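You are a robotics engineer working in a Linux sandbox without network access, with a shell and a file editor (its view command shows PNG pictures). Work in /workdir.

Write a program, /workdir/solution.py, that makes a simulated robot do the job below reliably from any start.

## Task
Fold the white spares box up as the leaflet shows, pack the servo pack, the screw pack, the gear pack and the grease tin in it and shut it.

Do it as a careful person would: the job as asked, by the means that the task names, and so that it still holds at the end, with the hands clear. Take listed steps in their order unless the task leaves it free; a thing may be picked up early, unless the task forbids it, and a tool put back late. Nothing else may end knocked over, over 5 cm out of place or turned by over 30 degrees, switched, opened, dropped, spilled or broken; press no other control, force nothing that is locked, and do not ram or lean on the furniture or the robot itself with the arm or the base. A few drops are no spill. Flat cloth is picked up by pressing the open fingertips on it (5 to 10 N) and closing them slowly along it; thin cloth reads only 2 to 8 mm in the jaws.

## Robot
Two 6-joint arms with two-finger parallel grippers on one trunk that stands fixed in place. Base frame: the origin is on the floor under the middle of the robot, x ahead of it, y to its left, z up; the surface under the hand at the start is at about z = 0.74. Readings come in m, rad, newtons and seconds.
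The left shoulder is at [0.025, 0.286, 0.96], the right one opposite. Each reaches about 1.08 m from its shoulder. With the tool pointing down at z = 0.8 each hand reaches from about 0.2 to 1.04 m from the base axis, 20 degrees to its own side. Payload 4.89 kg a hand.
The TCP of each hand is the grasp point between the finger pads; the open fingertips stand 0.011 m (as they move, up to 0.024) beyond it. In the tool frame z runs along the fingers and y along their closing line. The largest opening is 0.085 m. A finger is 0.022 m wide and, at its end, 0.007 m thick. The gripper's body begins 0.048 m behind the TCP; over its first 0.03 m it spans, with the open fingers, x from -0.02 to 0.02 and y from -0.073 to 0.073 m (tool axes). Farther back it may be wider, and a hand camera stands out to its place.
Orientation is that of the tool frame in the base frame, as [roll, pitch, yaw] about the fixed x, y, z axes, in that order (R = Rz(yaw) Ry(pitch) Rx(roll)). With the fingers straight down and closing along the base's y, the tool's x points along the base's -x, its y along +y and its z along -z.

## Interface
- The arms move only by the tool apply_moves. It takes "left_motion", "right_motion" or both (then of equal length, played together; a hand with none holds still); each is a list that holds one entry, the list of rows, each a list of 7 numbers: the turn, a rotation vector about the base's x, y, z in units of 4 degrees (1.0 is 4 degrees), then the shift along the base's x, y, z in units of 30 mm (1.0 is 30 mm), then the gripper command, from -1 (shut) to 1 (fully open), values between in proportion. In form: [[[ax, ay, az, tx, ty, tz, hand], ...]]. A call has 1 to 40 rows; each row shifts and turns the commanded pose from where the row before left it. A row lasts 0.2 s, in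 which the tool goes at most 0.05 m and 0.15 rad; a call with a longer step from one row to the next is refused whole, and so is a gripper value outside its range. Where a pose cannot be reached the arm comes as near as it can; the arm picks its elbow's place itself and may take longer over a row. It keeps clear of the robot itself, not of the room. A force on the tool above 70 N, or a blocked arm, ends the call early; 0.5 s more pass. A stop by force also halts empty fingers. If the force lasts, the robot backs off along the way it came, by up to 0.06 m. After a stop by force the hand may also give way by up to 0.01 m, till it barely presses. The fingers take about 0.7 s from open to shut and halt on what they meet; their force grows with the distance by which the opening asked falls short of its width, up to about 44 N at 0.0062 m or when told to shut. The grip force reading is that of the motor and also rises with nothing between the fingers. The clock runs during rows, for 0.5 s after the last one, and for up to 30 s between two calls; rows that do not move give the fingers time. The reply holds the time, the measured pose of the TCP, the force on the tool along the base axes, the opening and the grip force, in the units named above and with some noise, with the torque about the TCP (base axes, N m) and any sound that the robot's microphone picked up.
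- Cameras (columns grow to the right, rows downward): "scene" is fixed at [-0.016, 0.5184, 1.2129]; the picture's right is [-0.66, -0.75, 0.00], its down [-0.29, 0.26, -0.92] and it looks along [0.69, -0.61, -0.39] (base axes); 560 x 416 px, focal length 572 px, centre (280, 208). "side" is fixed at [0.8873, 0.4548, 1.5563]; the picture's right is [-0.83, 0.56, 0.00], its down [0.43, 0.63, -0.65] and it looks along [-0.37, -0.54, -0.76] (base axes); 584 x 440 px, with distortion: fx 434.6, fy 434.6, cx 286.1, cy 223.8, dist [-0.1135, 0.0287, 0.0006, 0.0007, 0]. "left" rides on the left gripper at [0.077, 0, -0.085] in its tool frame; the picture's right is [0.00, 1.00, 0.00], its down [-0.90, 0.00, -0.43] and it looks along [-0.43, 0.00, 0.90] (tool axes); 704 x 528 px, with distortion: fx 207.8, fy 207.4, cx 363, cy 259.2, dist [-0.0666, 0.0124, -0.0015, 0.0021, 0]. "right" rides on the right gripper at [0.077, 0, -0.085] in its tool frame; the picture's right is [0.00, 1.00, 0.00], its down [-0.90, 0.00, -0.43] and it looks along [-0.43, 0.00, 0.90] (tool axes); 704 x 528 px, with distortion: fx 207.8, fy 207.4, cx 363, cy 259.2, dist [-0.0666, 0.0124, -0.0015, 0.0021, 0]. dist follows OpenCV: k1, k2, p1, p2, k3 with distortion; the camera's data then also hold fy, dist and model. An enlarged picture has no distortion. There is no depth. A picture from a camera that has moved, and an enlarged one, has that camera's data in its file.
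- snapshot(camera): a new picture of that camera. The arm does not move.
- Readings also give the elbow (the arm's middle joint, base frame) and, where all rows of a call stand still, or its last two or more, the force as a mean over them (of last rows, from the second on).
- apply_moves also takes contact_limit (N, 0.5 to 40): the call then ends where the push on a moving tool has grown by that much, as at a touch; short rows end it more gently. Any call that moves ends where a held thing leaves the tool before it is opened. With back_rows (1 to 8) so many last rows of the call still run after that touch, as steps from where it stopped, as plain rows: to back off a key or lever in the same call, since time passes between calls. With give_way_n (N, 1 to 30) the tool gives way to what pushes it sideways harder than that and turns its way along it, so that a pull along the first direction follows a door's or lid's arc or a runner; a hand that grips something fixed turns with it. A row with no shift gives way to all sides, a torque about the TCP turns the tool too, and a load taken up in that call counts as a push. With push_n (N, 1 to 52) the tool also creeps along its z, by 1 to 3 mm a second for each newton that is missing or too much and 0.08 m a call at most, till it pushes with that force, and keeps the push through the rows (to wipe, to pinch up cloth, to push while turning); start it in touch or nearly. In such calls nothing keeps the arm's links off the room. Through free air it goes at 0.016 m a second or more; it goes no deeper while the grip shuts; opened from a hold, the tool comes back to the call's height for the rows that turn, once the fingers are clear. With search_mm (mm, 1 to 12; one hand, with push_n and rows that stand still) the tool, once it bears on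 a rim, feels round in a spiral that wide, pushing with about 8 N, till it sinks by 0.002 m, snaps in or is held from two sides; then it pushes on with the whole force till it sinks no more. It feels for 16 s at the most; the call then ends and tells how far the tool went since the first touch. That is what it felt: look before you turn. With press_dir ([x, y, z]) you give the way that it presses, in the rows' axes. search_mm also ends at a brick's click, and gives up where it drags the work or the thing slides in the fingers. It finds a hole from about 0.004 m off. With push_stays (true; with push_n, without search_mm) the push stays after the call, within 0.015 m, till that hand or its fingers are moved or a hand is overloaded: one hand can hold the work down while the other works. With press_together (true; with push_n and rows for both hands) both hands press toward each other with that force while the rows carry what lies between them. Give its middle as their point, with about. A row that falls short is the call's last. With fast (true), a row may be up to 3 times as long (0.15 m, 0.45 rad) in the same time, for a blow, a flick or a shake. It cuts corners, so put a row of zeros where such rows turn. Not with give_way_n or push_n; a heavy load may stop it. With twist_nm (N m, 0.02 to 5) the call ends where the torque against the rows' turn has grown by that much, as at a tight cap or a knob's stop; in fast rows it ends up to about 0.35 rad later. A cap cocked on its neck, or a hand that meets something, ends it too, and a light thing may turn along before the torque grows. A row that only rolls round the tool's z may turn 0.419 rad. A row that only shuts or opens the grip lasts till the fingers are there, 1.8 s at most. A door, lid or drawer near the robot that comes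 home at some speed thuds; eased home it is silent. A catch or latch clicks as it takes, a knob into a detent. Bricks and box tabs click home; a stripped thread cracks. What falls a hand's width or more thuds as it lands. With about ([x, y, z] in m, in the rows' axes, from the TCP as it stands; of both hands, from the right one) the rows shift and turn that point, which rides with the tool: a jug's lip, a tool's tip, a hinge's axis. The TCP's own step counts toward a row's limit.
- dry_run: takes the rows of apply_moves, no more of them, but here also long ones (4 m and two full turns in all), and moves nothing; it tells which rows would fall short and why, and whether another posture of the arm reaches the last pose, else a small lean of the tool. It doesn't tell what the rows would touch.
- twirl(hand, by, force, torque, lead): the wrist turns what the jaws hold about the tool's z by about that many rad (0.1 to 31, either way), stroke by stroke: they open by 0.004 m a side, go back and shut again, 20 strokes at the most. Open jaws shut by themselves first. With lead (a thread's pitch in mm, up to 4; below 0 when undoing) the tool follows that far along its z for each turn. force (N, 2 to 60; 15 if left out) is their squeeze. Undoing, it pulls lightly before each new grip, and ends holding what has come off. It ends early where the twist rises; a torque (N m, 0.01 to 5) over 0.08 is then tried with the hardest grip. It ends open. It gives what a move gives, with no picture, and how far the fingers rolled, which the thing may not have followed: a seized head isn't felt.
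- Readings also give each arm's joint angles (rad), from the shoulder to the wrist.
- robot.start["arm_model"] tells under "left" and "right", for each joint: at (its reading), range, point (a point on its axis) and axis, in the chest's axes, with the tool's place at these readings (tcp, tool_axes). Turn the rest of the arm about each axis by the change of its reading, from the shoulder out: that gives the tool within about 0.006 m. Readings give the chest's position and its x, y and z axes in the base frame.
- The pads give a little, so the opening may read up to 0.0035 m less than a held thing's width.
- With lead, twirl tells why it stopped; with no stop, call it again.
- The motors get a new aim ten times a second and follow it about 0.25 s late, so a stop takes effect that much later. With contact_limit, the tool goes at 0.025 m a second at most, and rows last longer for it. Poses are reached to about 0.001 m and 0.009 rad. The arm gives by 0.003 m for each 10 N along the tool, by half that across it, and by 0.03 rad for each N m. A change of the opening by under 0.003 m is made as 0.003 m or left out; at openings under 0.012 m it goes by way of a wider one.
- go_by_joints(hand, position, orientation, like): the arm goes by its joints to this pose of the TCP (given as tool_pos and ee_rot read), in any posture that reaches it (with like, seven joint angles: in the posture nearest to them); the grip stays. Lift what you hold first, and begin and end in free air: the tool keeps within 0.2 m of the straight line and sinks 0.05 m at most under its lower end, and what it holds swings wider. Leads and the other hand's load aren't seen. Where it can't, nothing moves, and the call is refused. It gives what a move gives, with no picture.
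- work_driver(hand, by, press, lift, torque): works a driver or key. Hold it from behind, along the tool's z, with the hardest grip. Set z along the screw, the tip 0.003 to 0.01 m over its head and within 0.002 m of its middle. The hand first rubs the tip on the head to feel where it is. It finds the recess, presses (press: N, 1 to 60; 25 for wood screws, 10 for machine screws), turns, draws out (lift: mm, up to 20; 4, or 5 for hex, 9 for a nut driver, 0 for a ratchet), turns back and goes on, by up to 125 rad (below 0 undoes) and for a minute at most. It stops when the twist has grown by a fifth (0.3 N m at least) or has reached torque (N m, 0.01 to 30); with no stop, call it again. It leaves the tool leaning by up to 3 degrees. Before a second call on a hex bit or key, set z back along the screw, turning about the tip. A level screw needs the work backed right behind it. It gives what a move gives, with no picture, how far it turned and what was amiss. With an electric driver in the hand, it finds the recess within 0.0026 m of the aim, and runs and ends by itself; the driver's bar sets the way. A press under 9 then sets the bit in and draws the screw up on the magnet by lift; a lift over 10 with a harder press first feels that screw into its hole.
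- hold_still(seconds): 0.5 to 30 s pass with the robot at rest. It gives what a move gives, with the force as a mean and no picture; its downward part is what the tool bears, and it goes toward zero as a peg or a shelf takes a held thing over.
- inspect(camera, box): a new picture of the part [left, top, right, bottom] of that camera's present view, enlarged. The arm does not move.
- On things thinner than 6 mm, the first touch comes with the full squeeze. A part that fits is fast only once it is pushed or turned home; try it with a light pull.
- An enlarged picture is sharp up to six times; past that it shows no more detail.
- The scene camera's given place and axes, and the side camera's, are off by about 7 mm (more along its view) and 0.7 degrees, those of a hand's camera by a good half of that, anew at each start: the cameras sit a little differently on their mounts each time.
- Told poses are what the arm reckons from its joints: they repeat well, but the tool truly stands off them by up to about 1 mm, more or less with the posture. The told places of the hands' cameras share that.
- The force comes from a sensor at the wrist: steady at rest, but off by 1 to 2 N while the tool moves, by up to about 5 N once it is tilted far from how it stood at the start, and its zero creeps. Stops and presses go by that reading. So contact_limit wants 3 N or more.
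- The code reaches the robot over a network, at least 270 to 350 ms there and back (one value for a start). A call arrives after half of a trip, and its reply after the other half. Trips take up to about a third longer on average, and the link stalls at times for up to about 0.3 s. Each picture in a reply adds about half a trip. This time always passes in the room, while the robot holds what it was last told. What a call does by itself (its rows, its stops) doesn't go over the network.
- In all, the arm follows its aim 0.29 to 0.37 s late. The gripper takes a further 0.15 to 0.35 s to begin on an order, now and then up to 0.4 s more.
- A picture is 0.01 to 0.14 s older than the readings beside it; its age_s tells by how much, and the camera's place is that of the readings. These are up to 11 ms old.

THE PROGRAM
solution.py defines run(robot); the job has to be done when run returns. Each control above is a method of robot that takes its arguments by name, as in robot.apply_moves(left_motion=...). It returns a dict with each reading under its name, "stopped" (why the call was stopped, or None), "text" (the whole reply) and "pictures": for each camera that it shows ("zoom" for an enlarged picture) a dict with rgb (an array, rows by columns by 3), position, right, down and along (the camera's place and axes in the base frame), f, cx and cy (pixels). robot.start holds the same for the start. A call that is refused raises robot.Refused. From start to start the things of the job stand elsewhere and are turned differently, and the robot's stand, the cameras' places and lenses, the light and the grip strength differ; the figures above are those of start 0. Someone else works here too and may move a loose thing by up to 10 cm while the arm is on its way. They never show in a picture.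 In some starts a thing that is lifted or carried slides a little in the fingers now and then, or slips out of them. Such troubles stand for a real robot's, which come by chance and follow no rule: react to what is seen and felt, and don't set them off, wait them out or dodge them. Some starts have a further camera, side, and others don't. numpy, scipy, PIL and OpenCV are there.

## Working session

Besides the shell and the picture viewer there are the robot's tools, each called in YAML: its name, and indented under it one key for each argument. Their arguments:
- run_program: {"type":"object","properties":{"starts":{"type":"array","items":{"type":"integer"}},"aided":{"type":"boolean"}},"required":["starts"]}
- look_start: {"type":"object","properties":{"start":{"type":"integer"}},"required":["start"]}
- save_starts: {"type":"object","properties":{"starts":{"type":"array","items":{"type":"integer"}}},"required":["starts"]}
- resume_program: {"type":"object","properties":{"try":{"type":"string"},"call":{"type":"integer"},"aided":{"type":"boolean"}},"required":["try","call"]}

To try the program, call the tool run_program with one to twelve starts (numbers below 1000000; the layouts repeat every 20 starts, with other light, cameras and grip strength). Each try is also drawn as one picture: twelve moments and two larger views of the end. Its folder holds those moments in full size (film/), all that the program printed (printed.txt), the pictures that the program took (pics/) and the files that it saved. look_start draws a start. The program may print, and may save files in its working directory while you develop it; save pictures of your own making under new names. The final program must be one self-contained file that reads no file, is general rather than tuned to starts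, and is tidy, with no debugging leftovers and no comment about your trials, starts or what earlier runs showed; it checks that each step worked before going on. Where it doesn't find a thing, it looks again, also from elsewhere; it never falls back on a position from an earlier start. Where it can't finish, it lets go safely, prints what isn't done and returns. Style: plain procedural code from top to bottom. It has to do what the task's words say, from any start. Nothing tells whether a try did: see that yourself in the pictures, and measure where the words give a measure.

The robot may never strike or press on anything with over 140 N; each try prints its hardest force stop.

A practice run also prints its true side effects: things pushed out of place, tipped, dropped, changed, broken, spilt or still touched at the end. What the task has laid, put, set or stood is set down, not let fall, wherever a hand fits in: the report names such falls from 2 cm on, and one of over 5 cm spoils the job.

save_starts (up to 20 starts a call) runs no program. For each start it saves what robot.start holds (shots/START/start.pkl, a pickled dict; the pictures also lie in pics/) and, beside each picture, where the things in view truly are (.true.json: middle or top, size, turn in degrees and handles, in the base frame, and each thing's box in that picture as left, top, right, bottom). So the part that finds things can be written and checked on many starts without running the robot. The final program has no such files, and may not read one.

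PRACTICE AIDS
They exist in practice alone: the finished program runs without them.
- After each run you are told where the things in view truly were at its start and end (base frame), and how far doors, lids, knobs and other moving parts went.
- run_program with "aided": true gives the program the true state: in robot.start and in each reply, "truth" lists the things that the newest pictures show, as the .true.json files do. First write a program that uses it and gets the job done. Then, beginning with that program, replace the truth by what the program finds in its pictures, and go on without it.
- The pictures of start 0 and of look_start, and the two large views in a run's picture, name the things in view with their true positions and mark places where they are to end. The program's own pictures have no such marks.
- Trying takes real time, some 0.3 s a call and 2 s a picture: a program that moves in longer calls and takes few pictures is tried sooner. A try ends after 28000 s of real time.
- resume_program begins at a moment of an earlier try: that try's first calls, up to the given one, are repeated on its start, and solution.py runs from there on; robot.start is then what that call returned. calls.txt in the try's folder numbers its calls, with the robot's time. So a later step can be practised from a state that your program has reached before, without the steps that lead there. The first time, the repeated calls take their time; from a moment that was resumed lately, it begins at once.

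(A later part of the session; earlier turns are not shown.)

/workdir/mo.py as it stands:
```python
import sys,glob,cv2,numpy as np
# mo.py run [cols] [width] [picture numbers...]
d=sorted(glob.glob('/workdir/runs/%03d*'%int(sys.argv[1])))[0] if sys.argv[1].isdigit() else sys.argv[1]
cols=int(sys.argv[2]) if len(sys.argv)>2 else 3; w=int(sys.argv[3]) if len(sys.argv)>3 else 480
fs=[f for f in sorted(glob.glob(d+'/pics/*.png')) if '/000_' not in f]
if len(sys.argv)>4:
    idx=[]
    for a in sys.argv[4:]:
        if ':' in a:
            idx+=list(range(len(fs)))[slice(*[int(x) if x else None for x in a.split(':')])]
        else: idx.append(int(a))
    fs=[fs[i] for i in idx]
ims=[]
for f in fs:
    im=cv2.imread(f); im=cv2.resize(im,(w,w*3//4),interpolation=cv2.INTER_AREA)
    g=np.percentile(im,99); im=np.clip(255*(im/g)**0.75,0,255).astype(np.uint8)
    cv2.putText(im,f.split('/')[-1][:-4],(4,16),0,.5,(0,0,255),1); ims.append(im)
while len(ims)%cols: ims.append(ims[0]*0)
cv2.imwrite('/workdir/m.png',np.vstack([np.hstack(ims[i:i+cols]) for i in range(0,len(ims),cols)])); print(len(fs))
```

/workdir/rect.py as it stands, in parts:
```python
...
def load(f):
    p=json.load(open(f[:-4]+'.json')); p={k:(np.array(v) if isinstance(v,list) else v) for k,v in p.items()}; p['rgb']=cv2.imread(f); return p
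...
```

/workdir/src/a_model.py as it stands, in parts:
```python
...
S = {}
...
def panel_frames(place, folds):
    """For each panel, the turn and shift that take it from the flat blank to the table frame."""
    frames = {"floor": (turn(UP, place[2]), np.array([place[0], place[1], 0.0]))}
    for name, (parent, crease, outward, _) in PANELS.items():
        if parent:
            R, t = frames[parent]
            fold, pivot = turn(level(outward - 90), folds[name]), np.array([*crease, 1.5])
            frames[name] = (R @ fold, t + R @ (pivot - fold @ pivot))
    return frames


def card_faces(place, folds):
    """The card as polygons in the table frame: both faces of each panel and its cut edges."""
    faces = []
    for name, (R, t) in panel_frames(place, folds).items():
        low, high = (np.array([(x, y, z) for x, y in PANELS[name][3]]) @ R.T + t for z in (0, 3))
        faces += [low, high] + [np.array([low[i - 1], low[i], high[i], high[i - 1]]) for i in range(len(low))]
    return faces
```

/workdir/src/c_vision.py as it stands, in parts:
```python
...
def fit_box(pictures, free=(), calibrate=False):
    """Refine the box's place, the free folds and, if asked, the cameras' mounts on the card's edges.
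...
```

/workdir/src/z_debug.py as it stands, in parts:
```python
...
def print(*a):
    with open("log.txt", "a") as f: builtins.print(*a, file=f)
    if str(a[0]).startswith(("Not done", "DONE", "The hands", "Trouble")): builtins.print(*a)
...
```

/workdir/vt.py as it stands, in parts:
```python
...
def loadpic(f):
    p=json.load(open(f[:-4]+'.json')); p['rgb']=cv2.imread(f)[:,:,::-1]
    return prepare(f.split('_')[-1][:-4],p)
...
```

```bash
cd /workdir; for k in 0 2 3 6 11 12 17; do echo "--- $k"; sed -n '/== stage 5/,/== stage 6/p' runs/041_start$k/log.txt | grep -v "== stage" | sed 's/ [lr][bf]e=[0-9()]*//g; s/ tilt / t/' | cut -c1-150; done; for k in 0 2 3 17; do echo "--- $k"; sed -n '/== stage 9/,$p' runs/041_start$k/log.txt | sed 's/ [lr][bf]e=[0-9()]*//g; s/ tilt / t/'| cut -c1-150; done
```

```text
--- 0
bear [-1.8 -2.5 30.7]
  edge off -0.7 felt 10.0 end 4.3
  pinched 2.9
#122 pinched box [-2.   1.3  0.2] t1 bw=1 fw=2 iw=21 ls=92 rs=91 wt=65
#125 front up box [-3.9  4.5  1.1] t0 fw=38 iw=7 ls=90 rs=86 wt=32
#130 over box [-3.9  4.5  1.1] t0 fw=86 iw=76 ls=90 rs=90 wt=66
#137 27 box [-6.6  1.4  0.2] t1 fw=88 iw=86 ls=90 rs=90 wt=76
  squeezed 9.3
#140 squeezed box [-7.   0.4  0.1] t0 bw=-1 fw=90 iw=110 ls=90 rs=90 wt=70
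bear [ 0.2 -0.4 25.2]
  >> #145 heard: click, click
  clicks 2
#146 click box [-7.3  0.1  0.1] t0 fw=90 iw=97 ls=90 rs=90 wt=82
#151 look [530.2  48.4 -89.4] 0.89  err [-0.2  0.2 -0.1] fw=90(90) wt=91(82) iw=97(97) ls=93(90) rs=93(90)
--- 2
bear [-0.5 -1.3 31.2]
  edge off 0.7 felt 13.0 end 6.5
  pinched 3.0
#122 pinched box [-1.   2.5  0.4] t1 fw=1 iw=61 ls=92 rs=92 wt=26
#125 front up box [-3.4 15.5  1.8] t0 fw=32 iw=33 ls=91 rs=86 wt=12
#130 over box [-3.4 15.4  1.8] t0 fw=79 iw=110 ls=90 rs=90 wt=15
#136 27 box [-8.5 -0.4 -0.2] t1 bw=-1 fw=90 iw=134 ls=91 rs=90 wt=21
  squeezed 9.1
#139 squeezed box [-9.2 -0.6 -0.1] t1 bw=-1 fw=91 iw=122 ls=91 rs=91 wt=58
bear [ 0.4  1.  28.8]
  >> #144 heard: click, click
  clicks 2
#145 click box [-9.2 -0.9  0.1] t1 fw=90 iw=100 ls=91 rs=91 wt=80
#150 look [519.8  45.7 -90.5] 0.88  err [0.  1.6 0.1] fw=91(90) wt=83(79) iw=97(100) ls=94(91) rs=94(91)
--- 3
bear [-1.4 -1.4 32.8]
  edge off -1.2 felt 7.8 end 4.2
  pinched 3.2
#122 pinched box [-0.3  2.3  0.1] t1 bw=1 fw=2 iw=14 ls=92 rs=91 wt=72
#125 front up box [-1.4  5.6  1. ] t1 fw=37 iw=2 ls=92 rs=85 wt=38
#130 over box [-1.6  5.6  1. ] t0 fw=85 iw=84 ls=92 rs=89 wt=55
#137 27 box [-5.   1.2  0.1] t1 fw=88 iw=93 ls=91 rs=90 wt=68
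  squeezed 9.2
#140 squeezed box [-6.   0.2  0.1] t1 fw=90 iw=109 ls=91 rs=90 wt=71
bear [-2.1  1.6 27.8]
  >> #145 heard: click, click
  clicks 2
#146 click box [-6.   0.2  0.1] t0 fw=90 iw=96 ls=91 rs=90 wt=83
#151 look [527.2  52.  -89.4] 0.91  err [ 0.7  1.2 -0.1] fw=90(90) wt=83(83) iw=97(96) ls=94(91) rs=92(90)
--- 6
bear [-1.6 -2.  33. ]
  edge off -0.5 felt 9.3 end 3.0
  pinched 5.2
#111 pinched box [-0.1  0.9  0.2] t1 fw=1 iw=9 ls=92 rs=92 wt=74
#114 front up box [-4.3  9.7  1.7] t0 fw=35 iw=2 ls=92 rs=88 wt=41
#119 over box [-4.3  9.4  1.5] t0 fw=84 iw=107 ls=91 rs=90 wt=27
#125 27 box [-7.3 -0.6 -0.1] t1 fw=88 iw=96 ls=90 rs=91 wt=63
  squeezed 9.2
#128 squeezed box [-7.8 -1.1  0.2] t0 fw=90 iw=109 ls=90 rs=90 wt=71
bear [ 0.1 -0.7 29.3]
  >> #133 heard: click, click
  clicks 2
#134 click box [-8.8 -0.9  0.2] t1 fw=90 iw=92 ls=91 rs=91 wt=87
#139 look [520.4  54.7 -88.4] 0.90  err [ 0.1 -0.4 -0.1] fw=90(89) wt=83(87) iw=97(92) ls=94(91) rs=94(90)
--- 11
bear [-0.8 -2.1 31.3]
  edge off -1.2 felt 8.4 end 3.5
  pinched 3.3
#143 pinched box [-1.1  2.5  0.3] t1 fw=1 iw=73 ls=92 rs=91 wt=14
#146 front up box [-3.2 11.3  1.3] t0 fw=33 iw=39 ls=91 rs=86 wt=6
#151 over box [-3.5 10.1  1. ] t0 fw=84 iw=120 ls=91 rs=90 wt=10
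#157 27 box [-7.9 -1.1  0.2] t1 bw=-1 fw=90 iw=139 ls=90 rs=90 wt=12
  squeezed 15.8
#160 squeezed box [-8.2 -1.6  0.5] t1 bw=-2 fw=91 iw=128 ls=90 rs=90 wt=45
bear [ 1.5 -1.2 29.2]
  >> #165 heard: click, click
  clicks 2
#166 click box [-7.9 -0.8  0.2] t1 fw=90 iw=98 ls=91 rs=91 wt=81
#171 look [526.2  47.8 -88.9] 0.90  err [ 0.   1.3 -0.1] fw=90(90) wt=90(81) iw=97(98) ls=94(91) rs=94(91)
--- 12
bear [-0.2 -1.2 30.6]
  edge off -0.1 felt 13.9 end 7.6
  pinched 4.4
#140 pinched box [-0.5  1.7  0.3] t0 fw=1 iw=9 ls=92 rs=91 wt=75
#143 front up box [-3.7 10.8  1.8] t0 fw=33 iw=1 ls=91 rs=86 wt=41
#148 over box [-3.9 10.5  1.9] t0 fw=81 iw=104 ls=91 rs=90 wt=24
#155 27 box [-5.2  0.   0.1] t1 fw=88 iw=97 ls=91 rs=91 wt=63
  squeezed 9.2
#158 squeezed box [-4.5 -0.7  0.1] t0 fw=90 iw=109 ls=91 rs=91 wt=72
bear [-1.1 -0.7 27.2]
  >> #163 heard: click, click
  clicks 2
#164 click box [-4.2 -0.8  0.1] t0 fw=90 iw=90 ls=91 rs=91 wt=89
#169 look [529.1  43.1 -88.5] 0.82  err [0.4 0.3 0.2] fw=90(89) wt=83(89) iw=97(90) ls=94(91) rs=93(91)
--- 17
bear [-2.   0.4 30.5]
  edge off 0.6 felt 13.5 end 4.2
  pinched 4.4
#164 pinched box [0.1 0.8 0.5] t1 fw=1 iw=8 ls=92 rs=91 wt=76
#167 front up box [-2.4  3.8  1.8] t0 fw=38 iw=2 ls=91 rs=85 wt=39
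#172 over box [-2.5  3.5  1.6] t0 fw=86 iw=87 ls=91 rs=90 wt=56
#178 27 box [-3.9 -0.3 -0.3] t1 fw=88 iw=89 ls=90 rs=90 wt=71
  squeezed 9.2
#181 squeezed box [-4.8 -0.2  0.2] t0 fw=90 iw=109 ls=90 rs=90 wt=71
bear [ 0.  -0.1 27.2]
  >> #186 heard: click, click
  clicks 2
#187 click box [-5.4 -0.6  0.8] t0 fw=90 iw=93 ls=90 rs=90 wt=87
#192 look [530.6  51.9 -88.6] 0.90  err [ 0.7 -0.2  0.4] fw=90(89) wt=83(87) iw=97(93) ls=93(90) rs=94(90)
--- 0
== stage 9 call 258 t 668.4
#261 look [527.5  53.6 -90.5] 0.83  err [-0.3  0.6 -0.3] fw=91(90) wt=20(80) iw=179(99) bw=33(34) flap=50(48) ls=92(89) llw=92(89) rs=93(89) rlw=92(88
#267 57 box [-0.4 -0.9 -0.4] t0 bw=90 flap=48 fw=90 iw=99 lid=56 wt=80
#271 behind box [-0.4 -1.1 -0.4] t0 bw=89 flap=64 fw=90 iw=100 lid=64 wt=80
#273 flap box [-0.4 -1.1 -0.4] t0 bw=89 flap=103 fw=90 iw=100 lid=66 wt=80
  in [-3.1  2.1 14.4]
#276 in box [-0.4 -1.1 -0.4] t0 bw=88 flap=102 fw=90 iw=100 lid=77 wt=80
#279 held box [-0.4 -0.9 -0.4] t0 bw=86 flap=98 fw=90 iw=99 lid=80 rlw=88 wt=80
  58 [-1.1 -0.9  4.2]
#282 58 box [-0.3 -0.2 -0.4] t0 bw=88 flap=87 iw=99 lid=93 llw=89 rlw=88 rs=89 wt=80
  flush [-1.2  1.8  5.7]
#288 look [532.4  53.7 -90.7] 0.86  err [-0.1 -5.2 -0.1] fw=84(90) wt=26(80) iw=179(99) bw=94(88) lid=95(94) flap=88(86) ls=96(90) llw=92(89) rs=97(90
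DONE t 737.0
--- 2
== stage 9 call 244 t 655.0
#247 look [516.6  47.5 -91.4] 0.76  err [0.3 1.9 0.4] fw=91(90) wt=92(75) iw=97(104) bw=34(34) flap=51(47) ls=92(89) llw=94(90) rs=93(89) rlw=93(90)
#253 57 box [-0.5 -0.2 -0.1] t0 bw=90 flap=47 fw=90 iw=105 lid=57 wt=74
#257 behind box [-0.7 -1.5 -0.2] t0 bw=89 flap=64 fw=90 iw=105 lid=65 wt=74
#259 flap box [-0.7 -1.5 -0.2] t0 bw=87 flap=102 fw=90 iw=105 lid=68 wt=74
  in [-3.9  3.2 16. ]
#262 in box [-0.5 -1.4 -0.5] t0 bw=88 flap=103 fw=90 iw=105 lid=78 wt=74
#265 held box [-0.5 -1.2 -0.5] t0 bw=86 flap=100 fw=90 iw=105 lid=80 rlw=90 wt=74
  58 [-3.2  2.2  5.1]
#268 58 box [-0.6 -0.4 -0.4] t0 bw=88 flap=86 iw=105 lid=94 llw=89 rlw=89 rs=90 wt=74
  flush [-1.2  2.3  9.4]
#274 look [511.4  48.2 -91.9] 0.77  err [0.1 4.8 0.2] fw=94(90) wt=84(74) iw=97(105) bw=83(88) lid=101(94) flap=88(85) ls=97(90) llw=92(89) rs=97(90) 
DONE t 724.2
--- 3
== stage 9 call 245 t 641.6
#248 look [516.5  51.3 -98. ] 0.73  err [ 0.5  1.8 -0.1] fw=91(90) wt=91(81) iw=97(98) bw=33(34) flap=49(47) ls=93(90) llw=92(89) rs=92(89) rlw=93(89)
#254 57 box [-0.7 -0.5 -0.3] t0 bw=90 flap=47 fw=90 iw=99 lid=55 wt=80
#258 behind box [-0.6 -0.7 -0.3] t0 bw=89 flap=64 fw=90 iw=99 lid=64 wt=80
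#260 flap box [-0.6 -0.7 -0.3] t0 bw=88 flap=103 fw=90 iw=99 lid=66 wt=80
  in [-3.8  2.5 14.4]
#263 in box [-0.6 -0.7 -0.3] t0 bw=88 flap=102 fw=90 iw=99 lid=77 wt=80
#266 held box [-0.7 -0.5 -0.3] t0 bw=86 flap=98 fw=90 iw=99 lid=79 rlw=89 wt=80
  58 [-0.9 -0.5  4.1]
#269 58 box [-0.5 -0.3 -0.1] t0 bw=88 flap=86 iw=99 lid=94 llw=88 rlw=89 rs=90 wt=80
  flush [-1.6  1.9  6.4]
#275 look [512.   53.2 -98.1] 0.79  err [ 0.5  4.5 -0.1] fw=94(90) wt=84(80) iw=97(99) bw=84(88) lid=102(94) flap=88(85) ls=97(90) llw=92(88) rs=97(90
DONE t 710.9
--- 17
== stage 9 call 294 t 747.5
#297 look [529.1  54.4 -90.1] 0.74  err [ 0.7 -0.1  0.3] fw=90(90) wt=100(83) iw=97(96) bw=33(33) flap=46(46) ls=92(89) llw=94(90) rs=93(89) rlw=94(90
#303 57 box [ 0.4 -0.8 -0.8] t0 bw=90 flap=46 fw=90 iw=96 lid=56 wt=83
#307 behind box [ 0.4 -1.5 -0.8] t0 bw=88 flap=62 fw=90 iw=96 lid=65 wt=83
#309 flap box [ 0.4 -1.5 -0.8] t0 bw=88 flap=101 fw=90 iw=96 lid=67 wt=83
  in [-3.4  1.3 14.5]
#312 in box [ 0.4 -1.5 -0.8] t0 bw=88 flap=100 fw=90 iw=96 lid=78 wt=83
#315 held box [ 0.7 -1.5 -0.5] t0 bw=86 flap=96 fw=90 iw=96 lid=80 rlw=89 wt=83
  58 [-0.7 -1.   4.9]
#318 58 box [ 0.5 -0.8 -0.8] t0 bw=88 flap=86 iw=96 lid=94 llw=89 rlw=89 rs=90 wt=83
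  flush [-1.4 -0.2  5.2]
#324 look [533.7  54.3 -91. ] 0.79  err [ 0.8 -5.4  0.3] fw=84(90) wt=100(83) iw=97(96) bw=94(88) lid=95(95) flap=88(85) ls=97(90) llw=92(89) rs=97(90
DONE t 817.2
```

```bash
cd /workdir; ls runs/*/pics/*zoom* | head -20; ls dev pics | head -40
```

```text
runs/003_start6/pics/004_zoom.json
runs/003_start6/pics/004_zoom.png
runs/003_start6/pics/008_zoom.json
runs/003_start6/pics/008_zoom.png
runs/003_start6/pics/009_zoom.json
runs/003_start6/pics/009_zoom.png
runs/003_start6/pics/010_zoom.json
runs/003_start6/pics/010_zoom.png
runs/003_start6/pics/011_zoom.json
runs/003_start6/pics/011_zoom.png
runs/003_start6/pics/012_zoom.json
runs/003_start6/pics/012_zoom.png
runs/003_start6/pics/014_zoom.json
runs/003_start6/pics/014_zoom.png
runs/003_start6/pics/015_zoom.json
runs/003_start6/pics/015_zoom.png
runs/003_start6/pics/016_zoom.json
runs/003_start6/pics/016_zoom.png
runs/004_start4/pics/010_zoom.json
runs/004_start4/pics/010_zoom.png
dev:
close_ok.py
e1.py
lib.py
steps.py

pics:
```

```bash
cd /workdir; python3 mo.py 3 3 440; ls runs/00[1-4]*/pics/*.png | wc -l
```

```text
11
25
```

View /workdir/m.png

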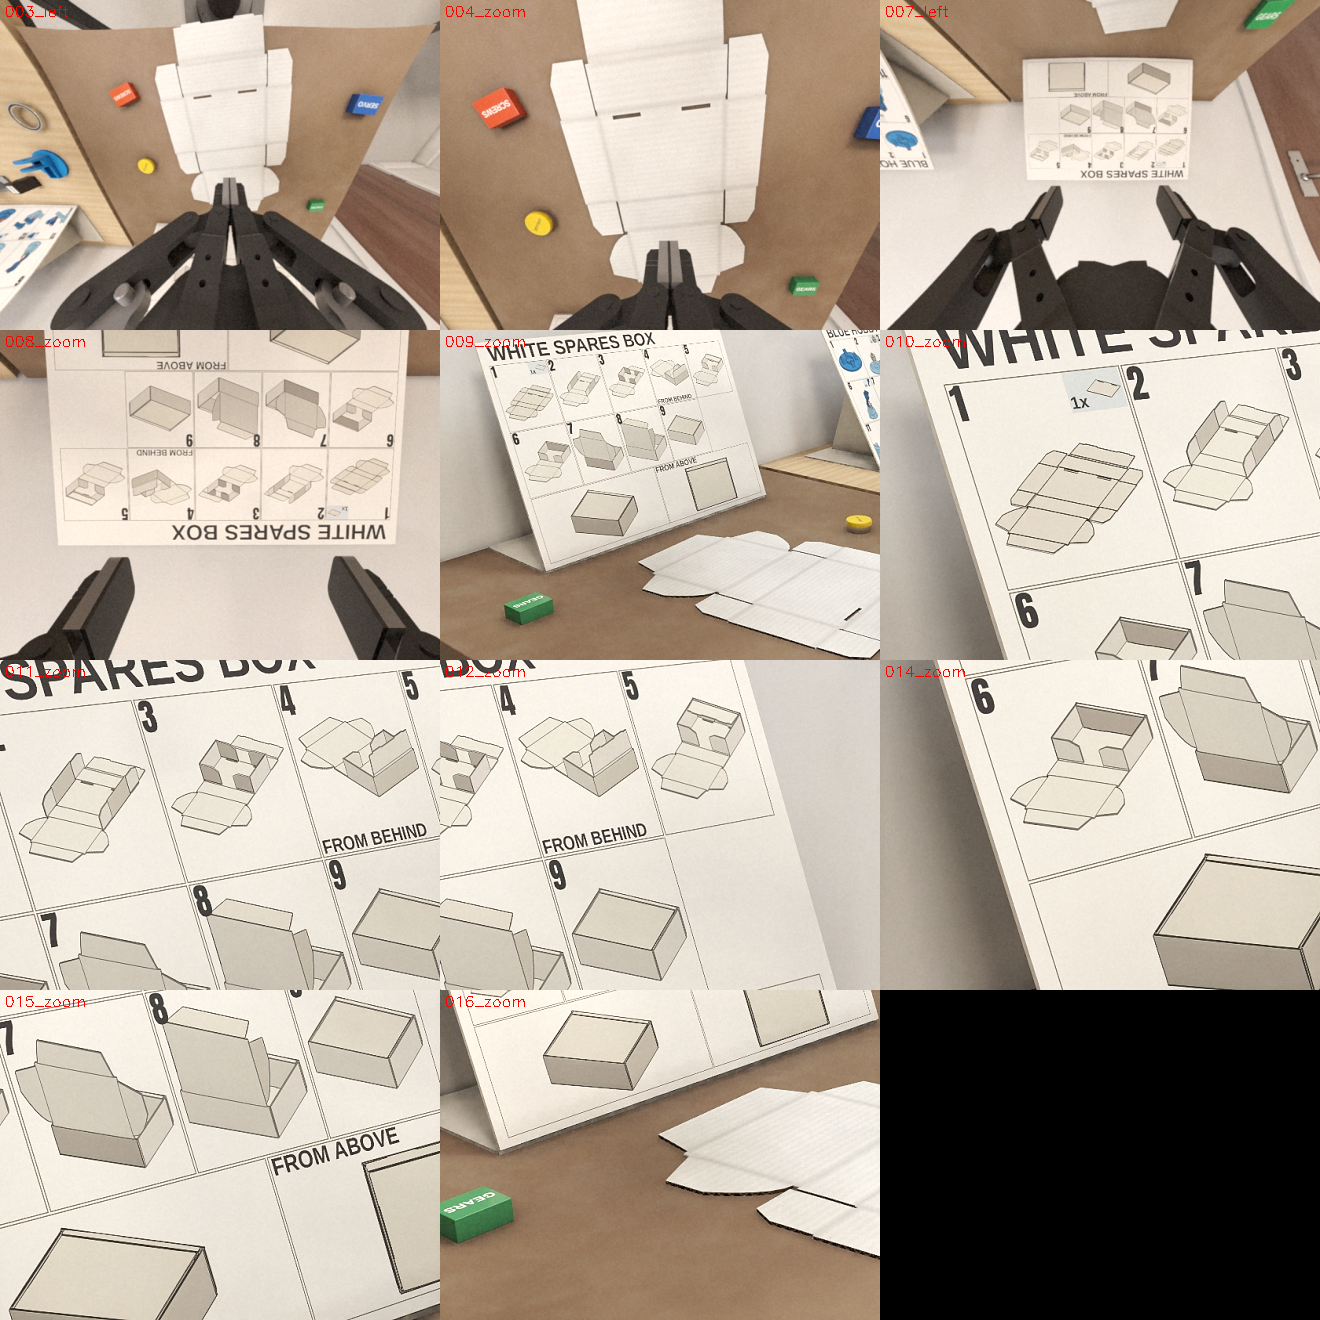

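```bash
cd /workdir; cat > t.py <<'E'
exec(open('vt.py').read())
import re
run='runs/041_start0'
print(sorted(glob.glob(run+'/state*')))
k,st,d=pickle.load(open(glob.glob(run+'/state_04*')[0],'rb'))
print([f.split('/')[-1] for f in sorted(glob.glob(run+'/pics/0[67]*.png'))])
base=src
for hz,th in ((1.5,3),(0,3),(3,3),(1.5,2),(0.5,1),(1,2)):
    s=base.replace('np.array([*crease, 1.5])','np.array([*crease, %g])'%hz).replace('for z in (0, 3)','for z in (0, %g)'%th)
    exec(s)
    for stg,nums in ((3,(66,67)),(4,(73,74))):
        k,st,d=pickle.load(open(glob.glob(run+'/state_%02d*'%stg)[0],'rb')); S.update(st)
        P=[loadpic(glob.glob(run+'/pics/%03d_*.png'%n)[0]) for n in nums]
        seen=fit_box(P,[('side',-1),('side',1)])
        print(hz,th,stg,'%.2f'%seen,S['box'],'%.1f %.1f'%(S['folds']['side',-1],S['folds']['side',1]),'rms %.2f'%np.sqrt(np.mean(np.minimum(S['miss']**2,4))))
E
python3 t.py; grep look runs/041_start0/log.txt | sed -n 5,8p
```

```text
['runs/041_start0/state_00_010.pkl', 'runs/041_start0/state_01_037.pkl', 'runs/041_start0/state_02_046.pkl', 'runs/041_start0/state_03_067.pkl', 'runs/041_start0/state_04_074.pkl', 'runs/041_start0/state_05_108.pkl', 'runs/041_start0/state_06_151.pkl', 'runs/041_start0/state_07_205.pkl', 'runs/041_start0/state_08_214.pkl', 'runs/041_start0/state_09_258.pkl', 'runs/041_start0/state_10_288.pkl']
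['060_right.png', '061_left.png', '062_right.png', '065_left.png', '066_right.png', '068_left.png', '070_right.png']
#54 look [530.6  43.2 -88.3] 0.74  err [-0.6  0.6 -0.1] ls=55(53)
#67 look [530.5  44.5 -88.4] 0.98  err [-0.2  0.4 -0.1] ls=56(53) rs=55(53)
#74 look [531.3  43.5 -88.7] 0.75  err [-0.3  0.1 -0.3] ls=93(89) rs=94(91)
#88 look [531.4  44.  -88.8] 0.80  err [-0.3  0.2 -0.1] ls=92(89) rs=88(85) rfe=88(83) rbe=88(83)Traceback (most recent call last):
  File "/workdir/t.py", line 13, in <module>
    P=[loadpic(glob.glob(run+'/pics/%03d_*.png'%n)[0]) for n in nums]
               ~~~~~~~~~~~~~~~~~~~~~~~~~~~~~~~~~~~^^^
IndexError: list index out of range
```

```bash
cd /workdir; ls runs/041_start0/pics/*.png | xargs -n1 basename | tr '\n' ' ' | cut -c1-700; sed -i 's/((3,(66,67)),(4,(73,74)))/((3,(60,61)),(4,(66,67)))/' t.py; grep -n snapshot runs/041_start0/calls.txt | head -30 | cut -d: -f1 | tr '\n' ' '
```

```text
000_left.png 000_right.png 000_scene.png 000_side.png 002_left.png 003_right.png 004_scene.png 007_left.png 008_right.png 011_left.png 012_right.png 016_left.png 027_left.png 029_left.png 030_right.png 047_left.png 048_right.png 059_left.png 060_right.png 061_left.png 062_right.png 065_left.png 066_right.png 068_left.png 070_right.png 085_left.png 086_right.png 094_left.png 095_right.png 111_left.png 112_right.png 128_left.png 129_right.png 135_left.png 136_right.png 152_zoom.png 156_zoom.png 162_zoom.png 169_zoom.png 173_zoom.png 179_zoom.png 183_left.png 184_right.png 199_left.png 200_right.png 215_left.png 216_right.png 229_left.png 230_right.png 243_left.png 244_right.png 253_left.png 25
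2 3 4 6 7 9 10 13 21 23 24 36 37 45 46 47 48 50 51 53 54 66 67 73 74 87 88 101 102 107 
```

```bash
cd /workdir; sed -i 's/((3,(60,61)),(4,(66,67)))/((3,(85,86)),(4,(94,95)))/' t.py; python3 t.py | tail -12
```

```text
1.5 3 3 0.98 [530.55  44.49 -88.37] 55.7 55.4 rms 0.31
1.5 3 4 0.75 [531.3   43.53 -88.72] 92.9 94.2 rms 0.27
0 3 3 0.86 [530.69  43.68 -88.18] 53.0 54.8 rms 0.40
0 3 4 0.70 [531.32  42.6  -88.47] 88.5 92.0 rms 0.32
3 3 3 0.76 [530.55  44.45 -88.36] 57.1 56.9 rms 0.38
3 3 4 0.68 [531.33  44.56 -88.99] 97.3 96.4 rms 0.39
1.5 2 3 0.98 [531.25  44.66 -88.43] 55.9 55.3 rms 0.36
1.5 2 4 0.73 [532.07  43.53 -88.74] 92.8 94.2 rms 0.30
0.5 1 3 0.87 [532.05  44.35 -88.37] 54.3 54.5 rms 0.53
0.5 1 4 0.63 [532.84  43.03 -88.62] 90.1 92.6 rms 0.46
1 2 3 0.98 [531.26  44.63 -88.41] 55.3 54.7 rms 0.28
1 2 4 0.71 [532.08  43.41 -88.7 ] 91.6 93.3 rms 0.31
```

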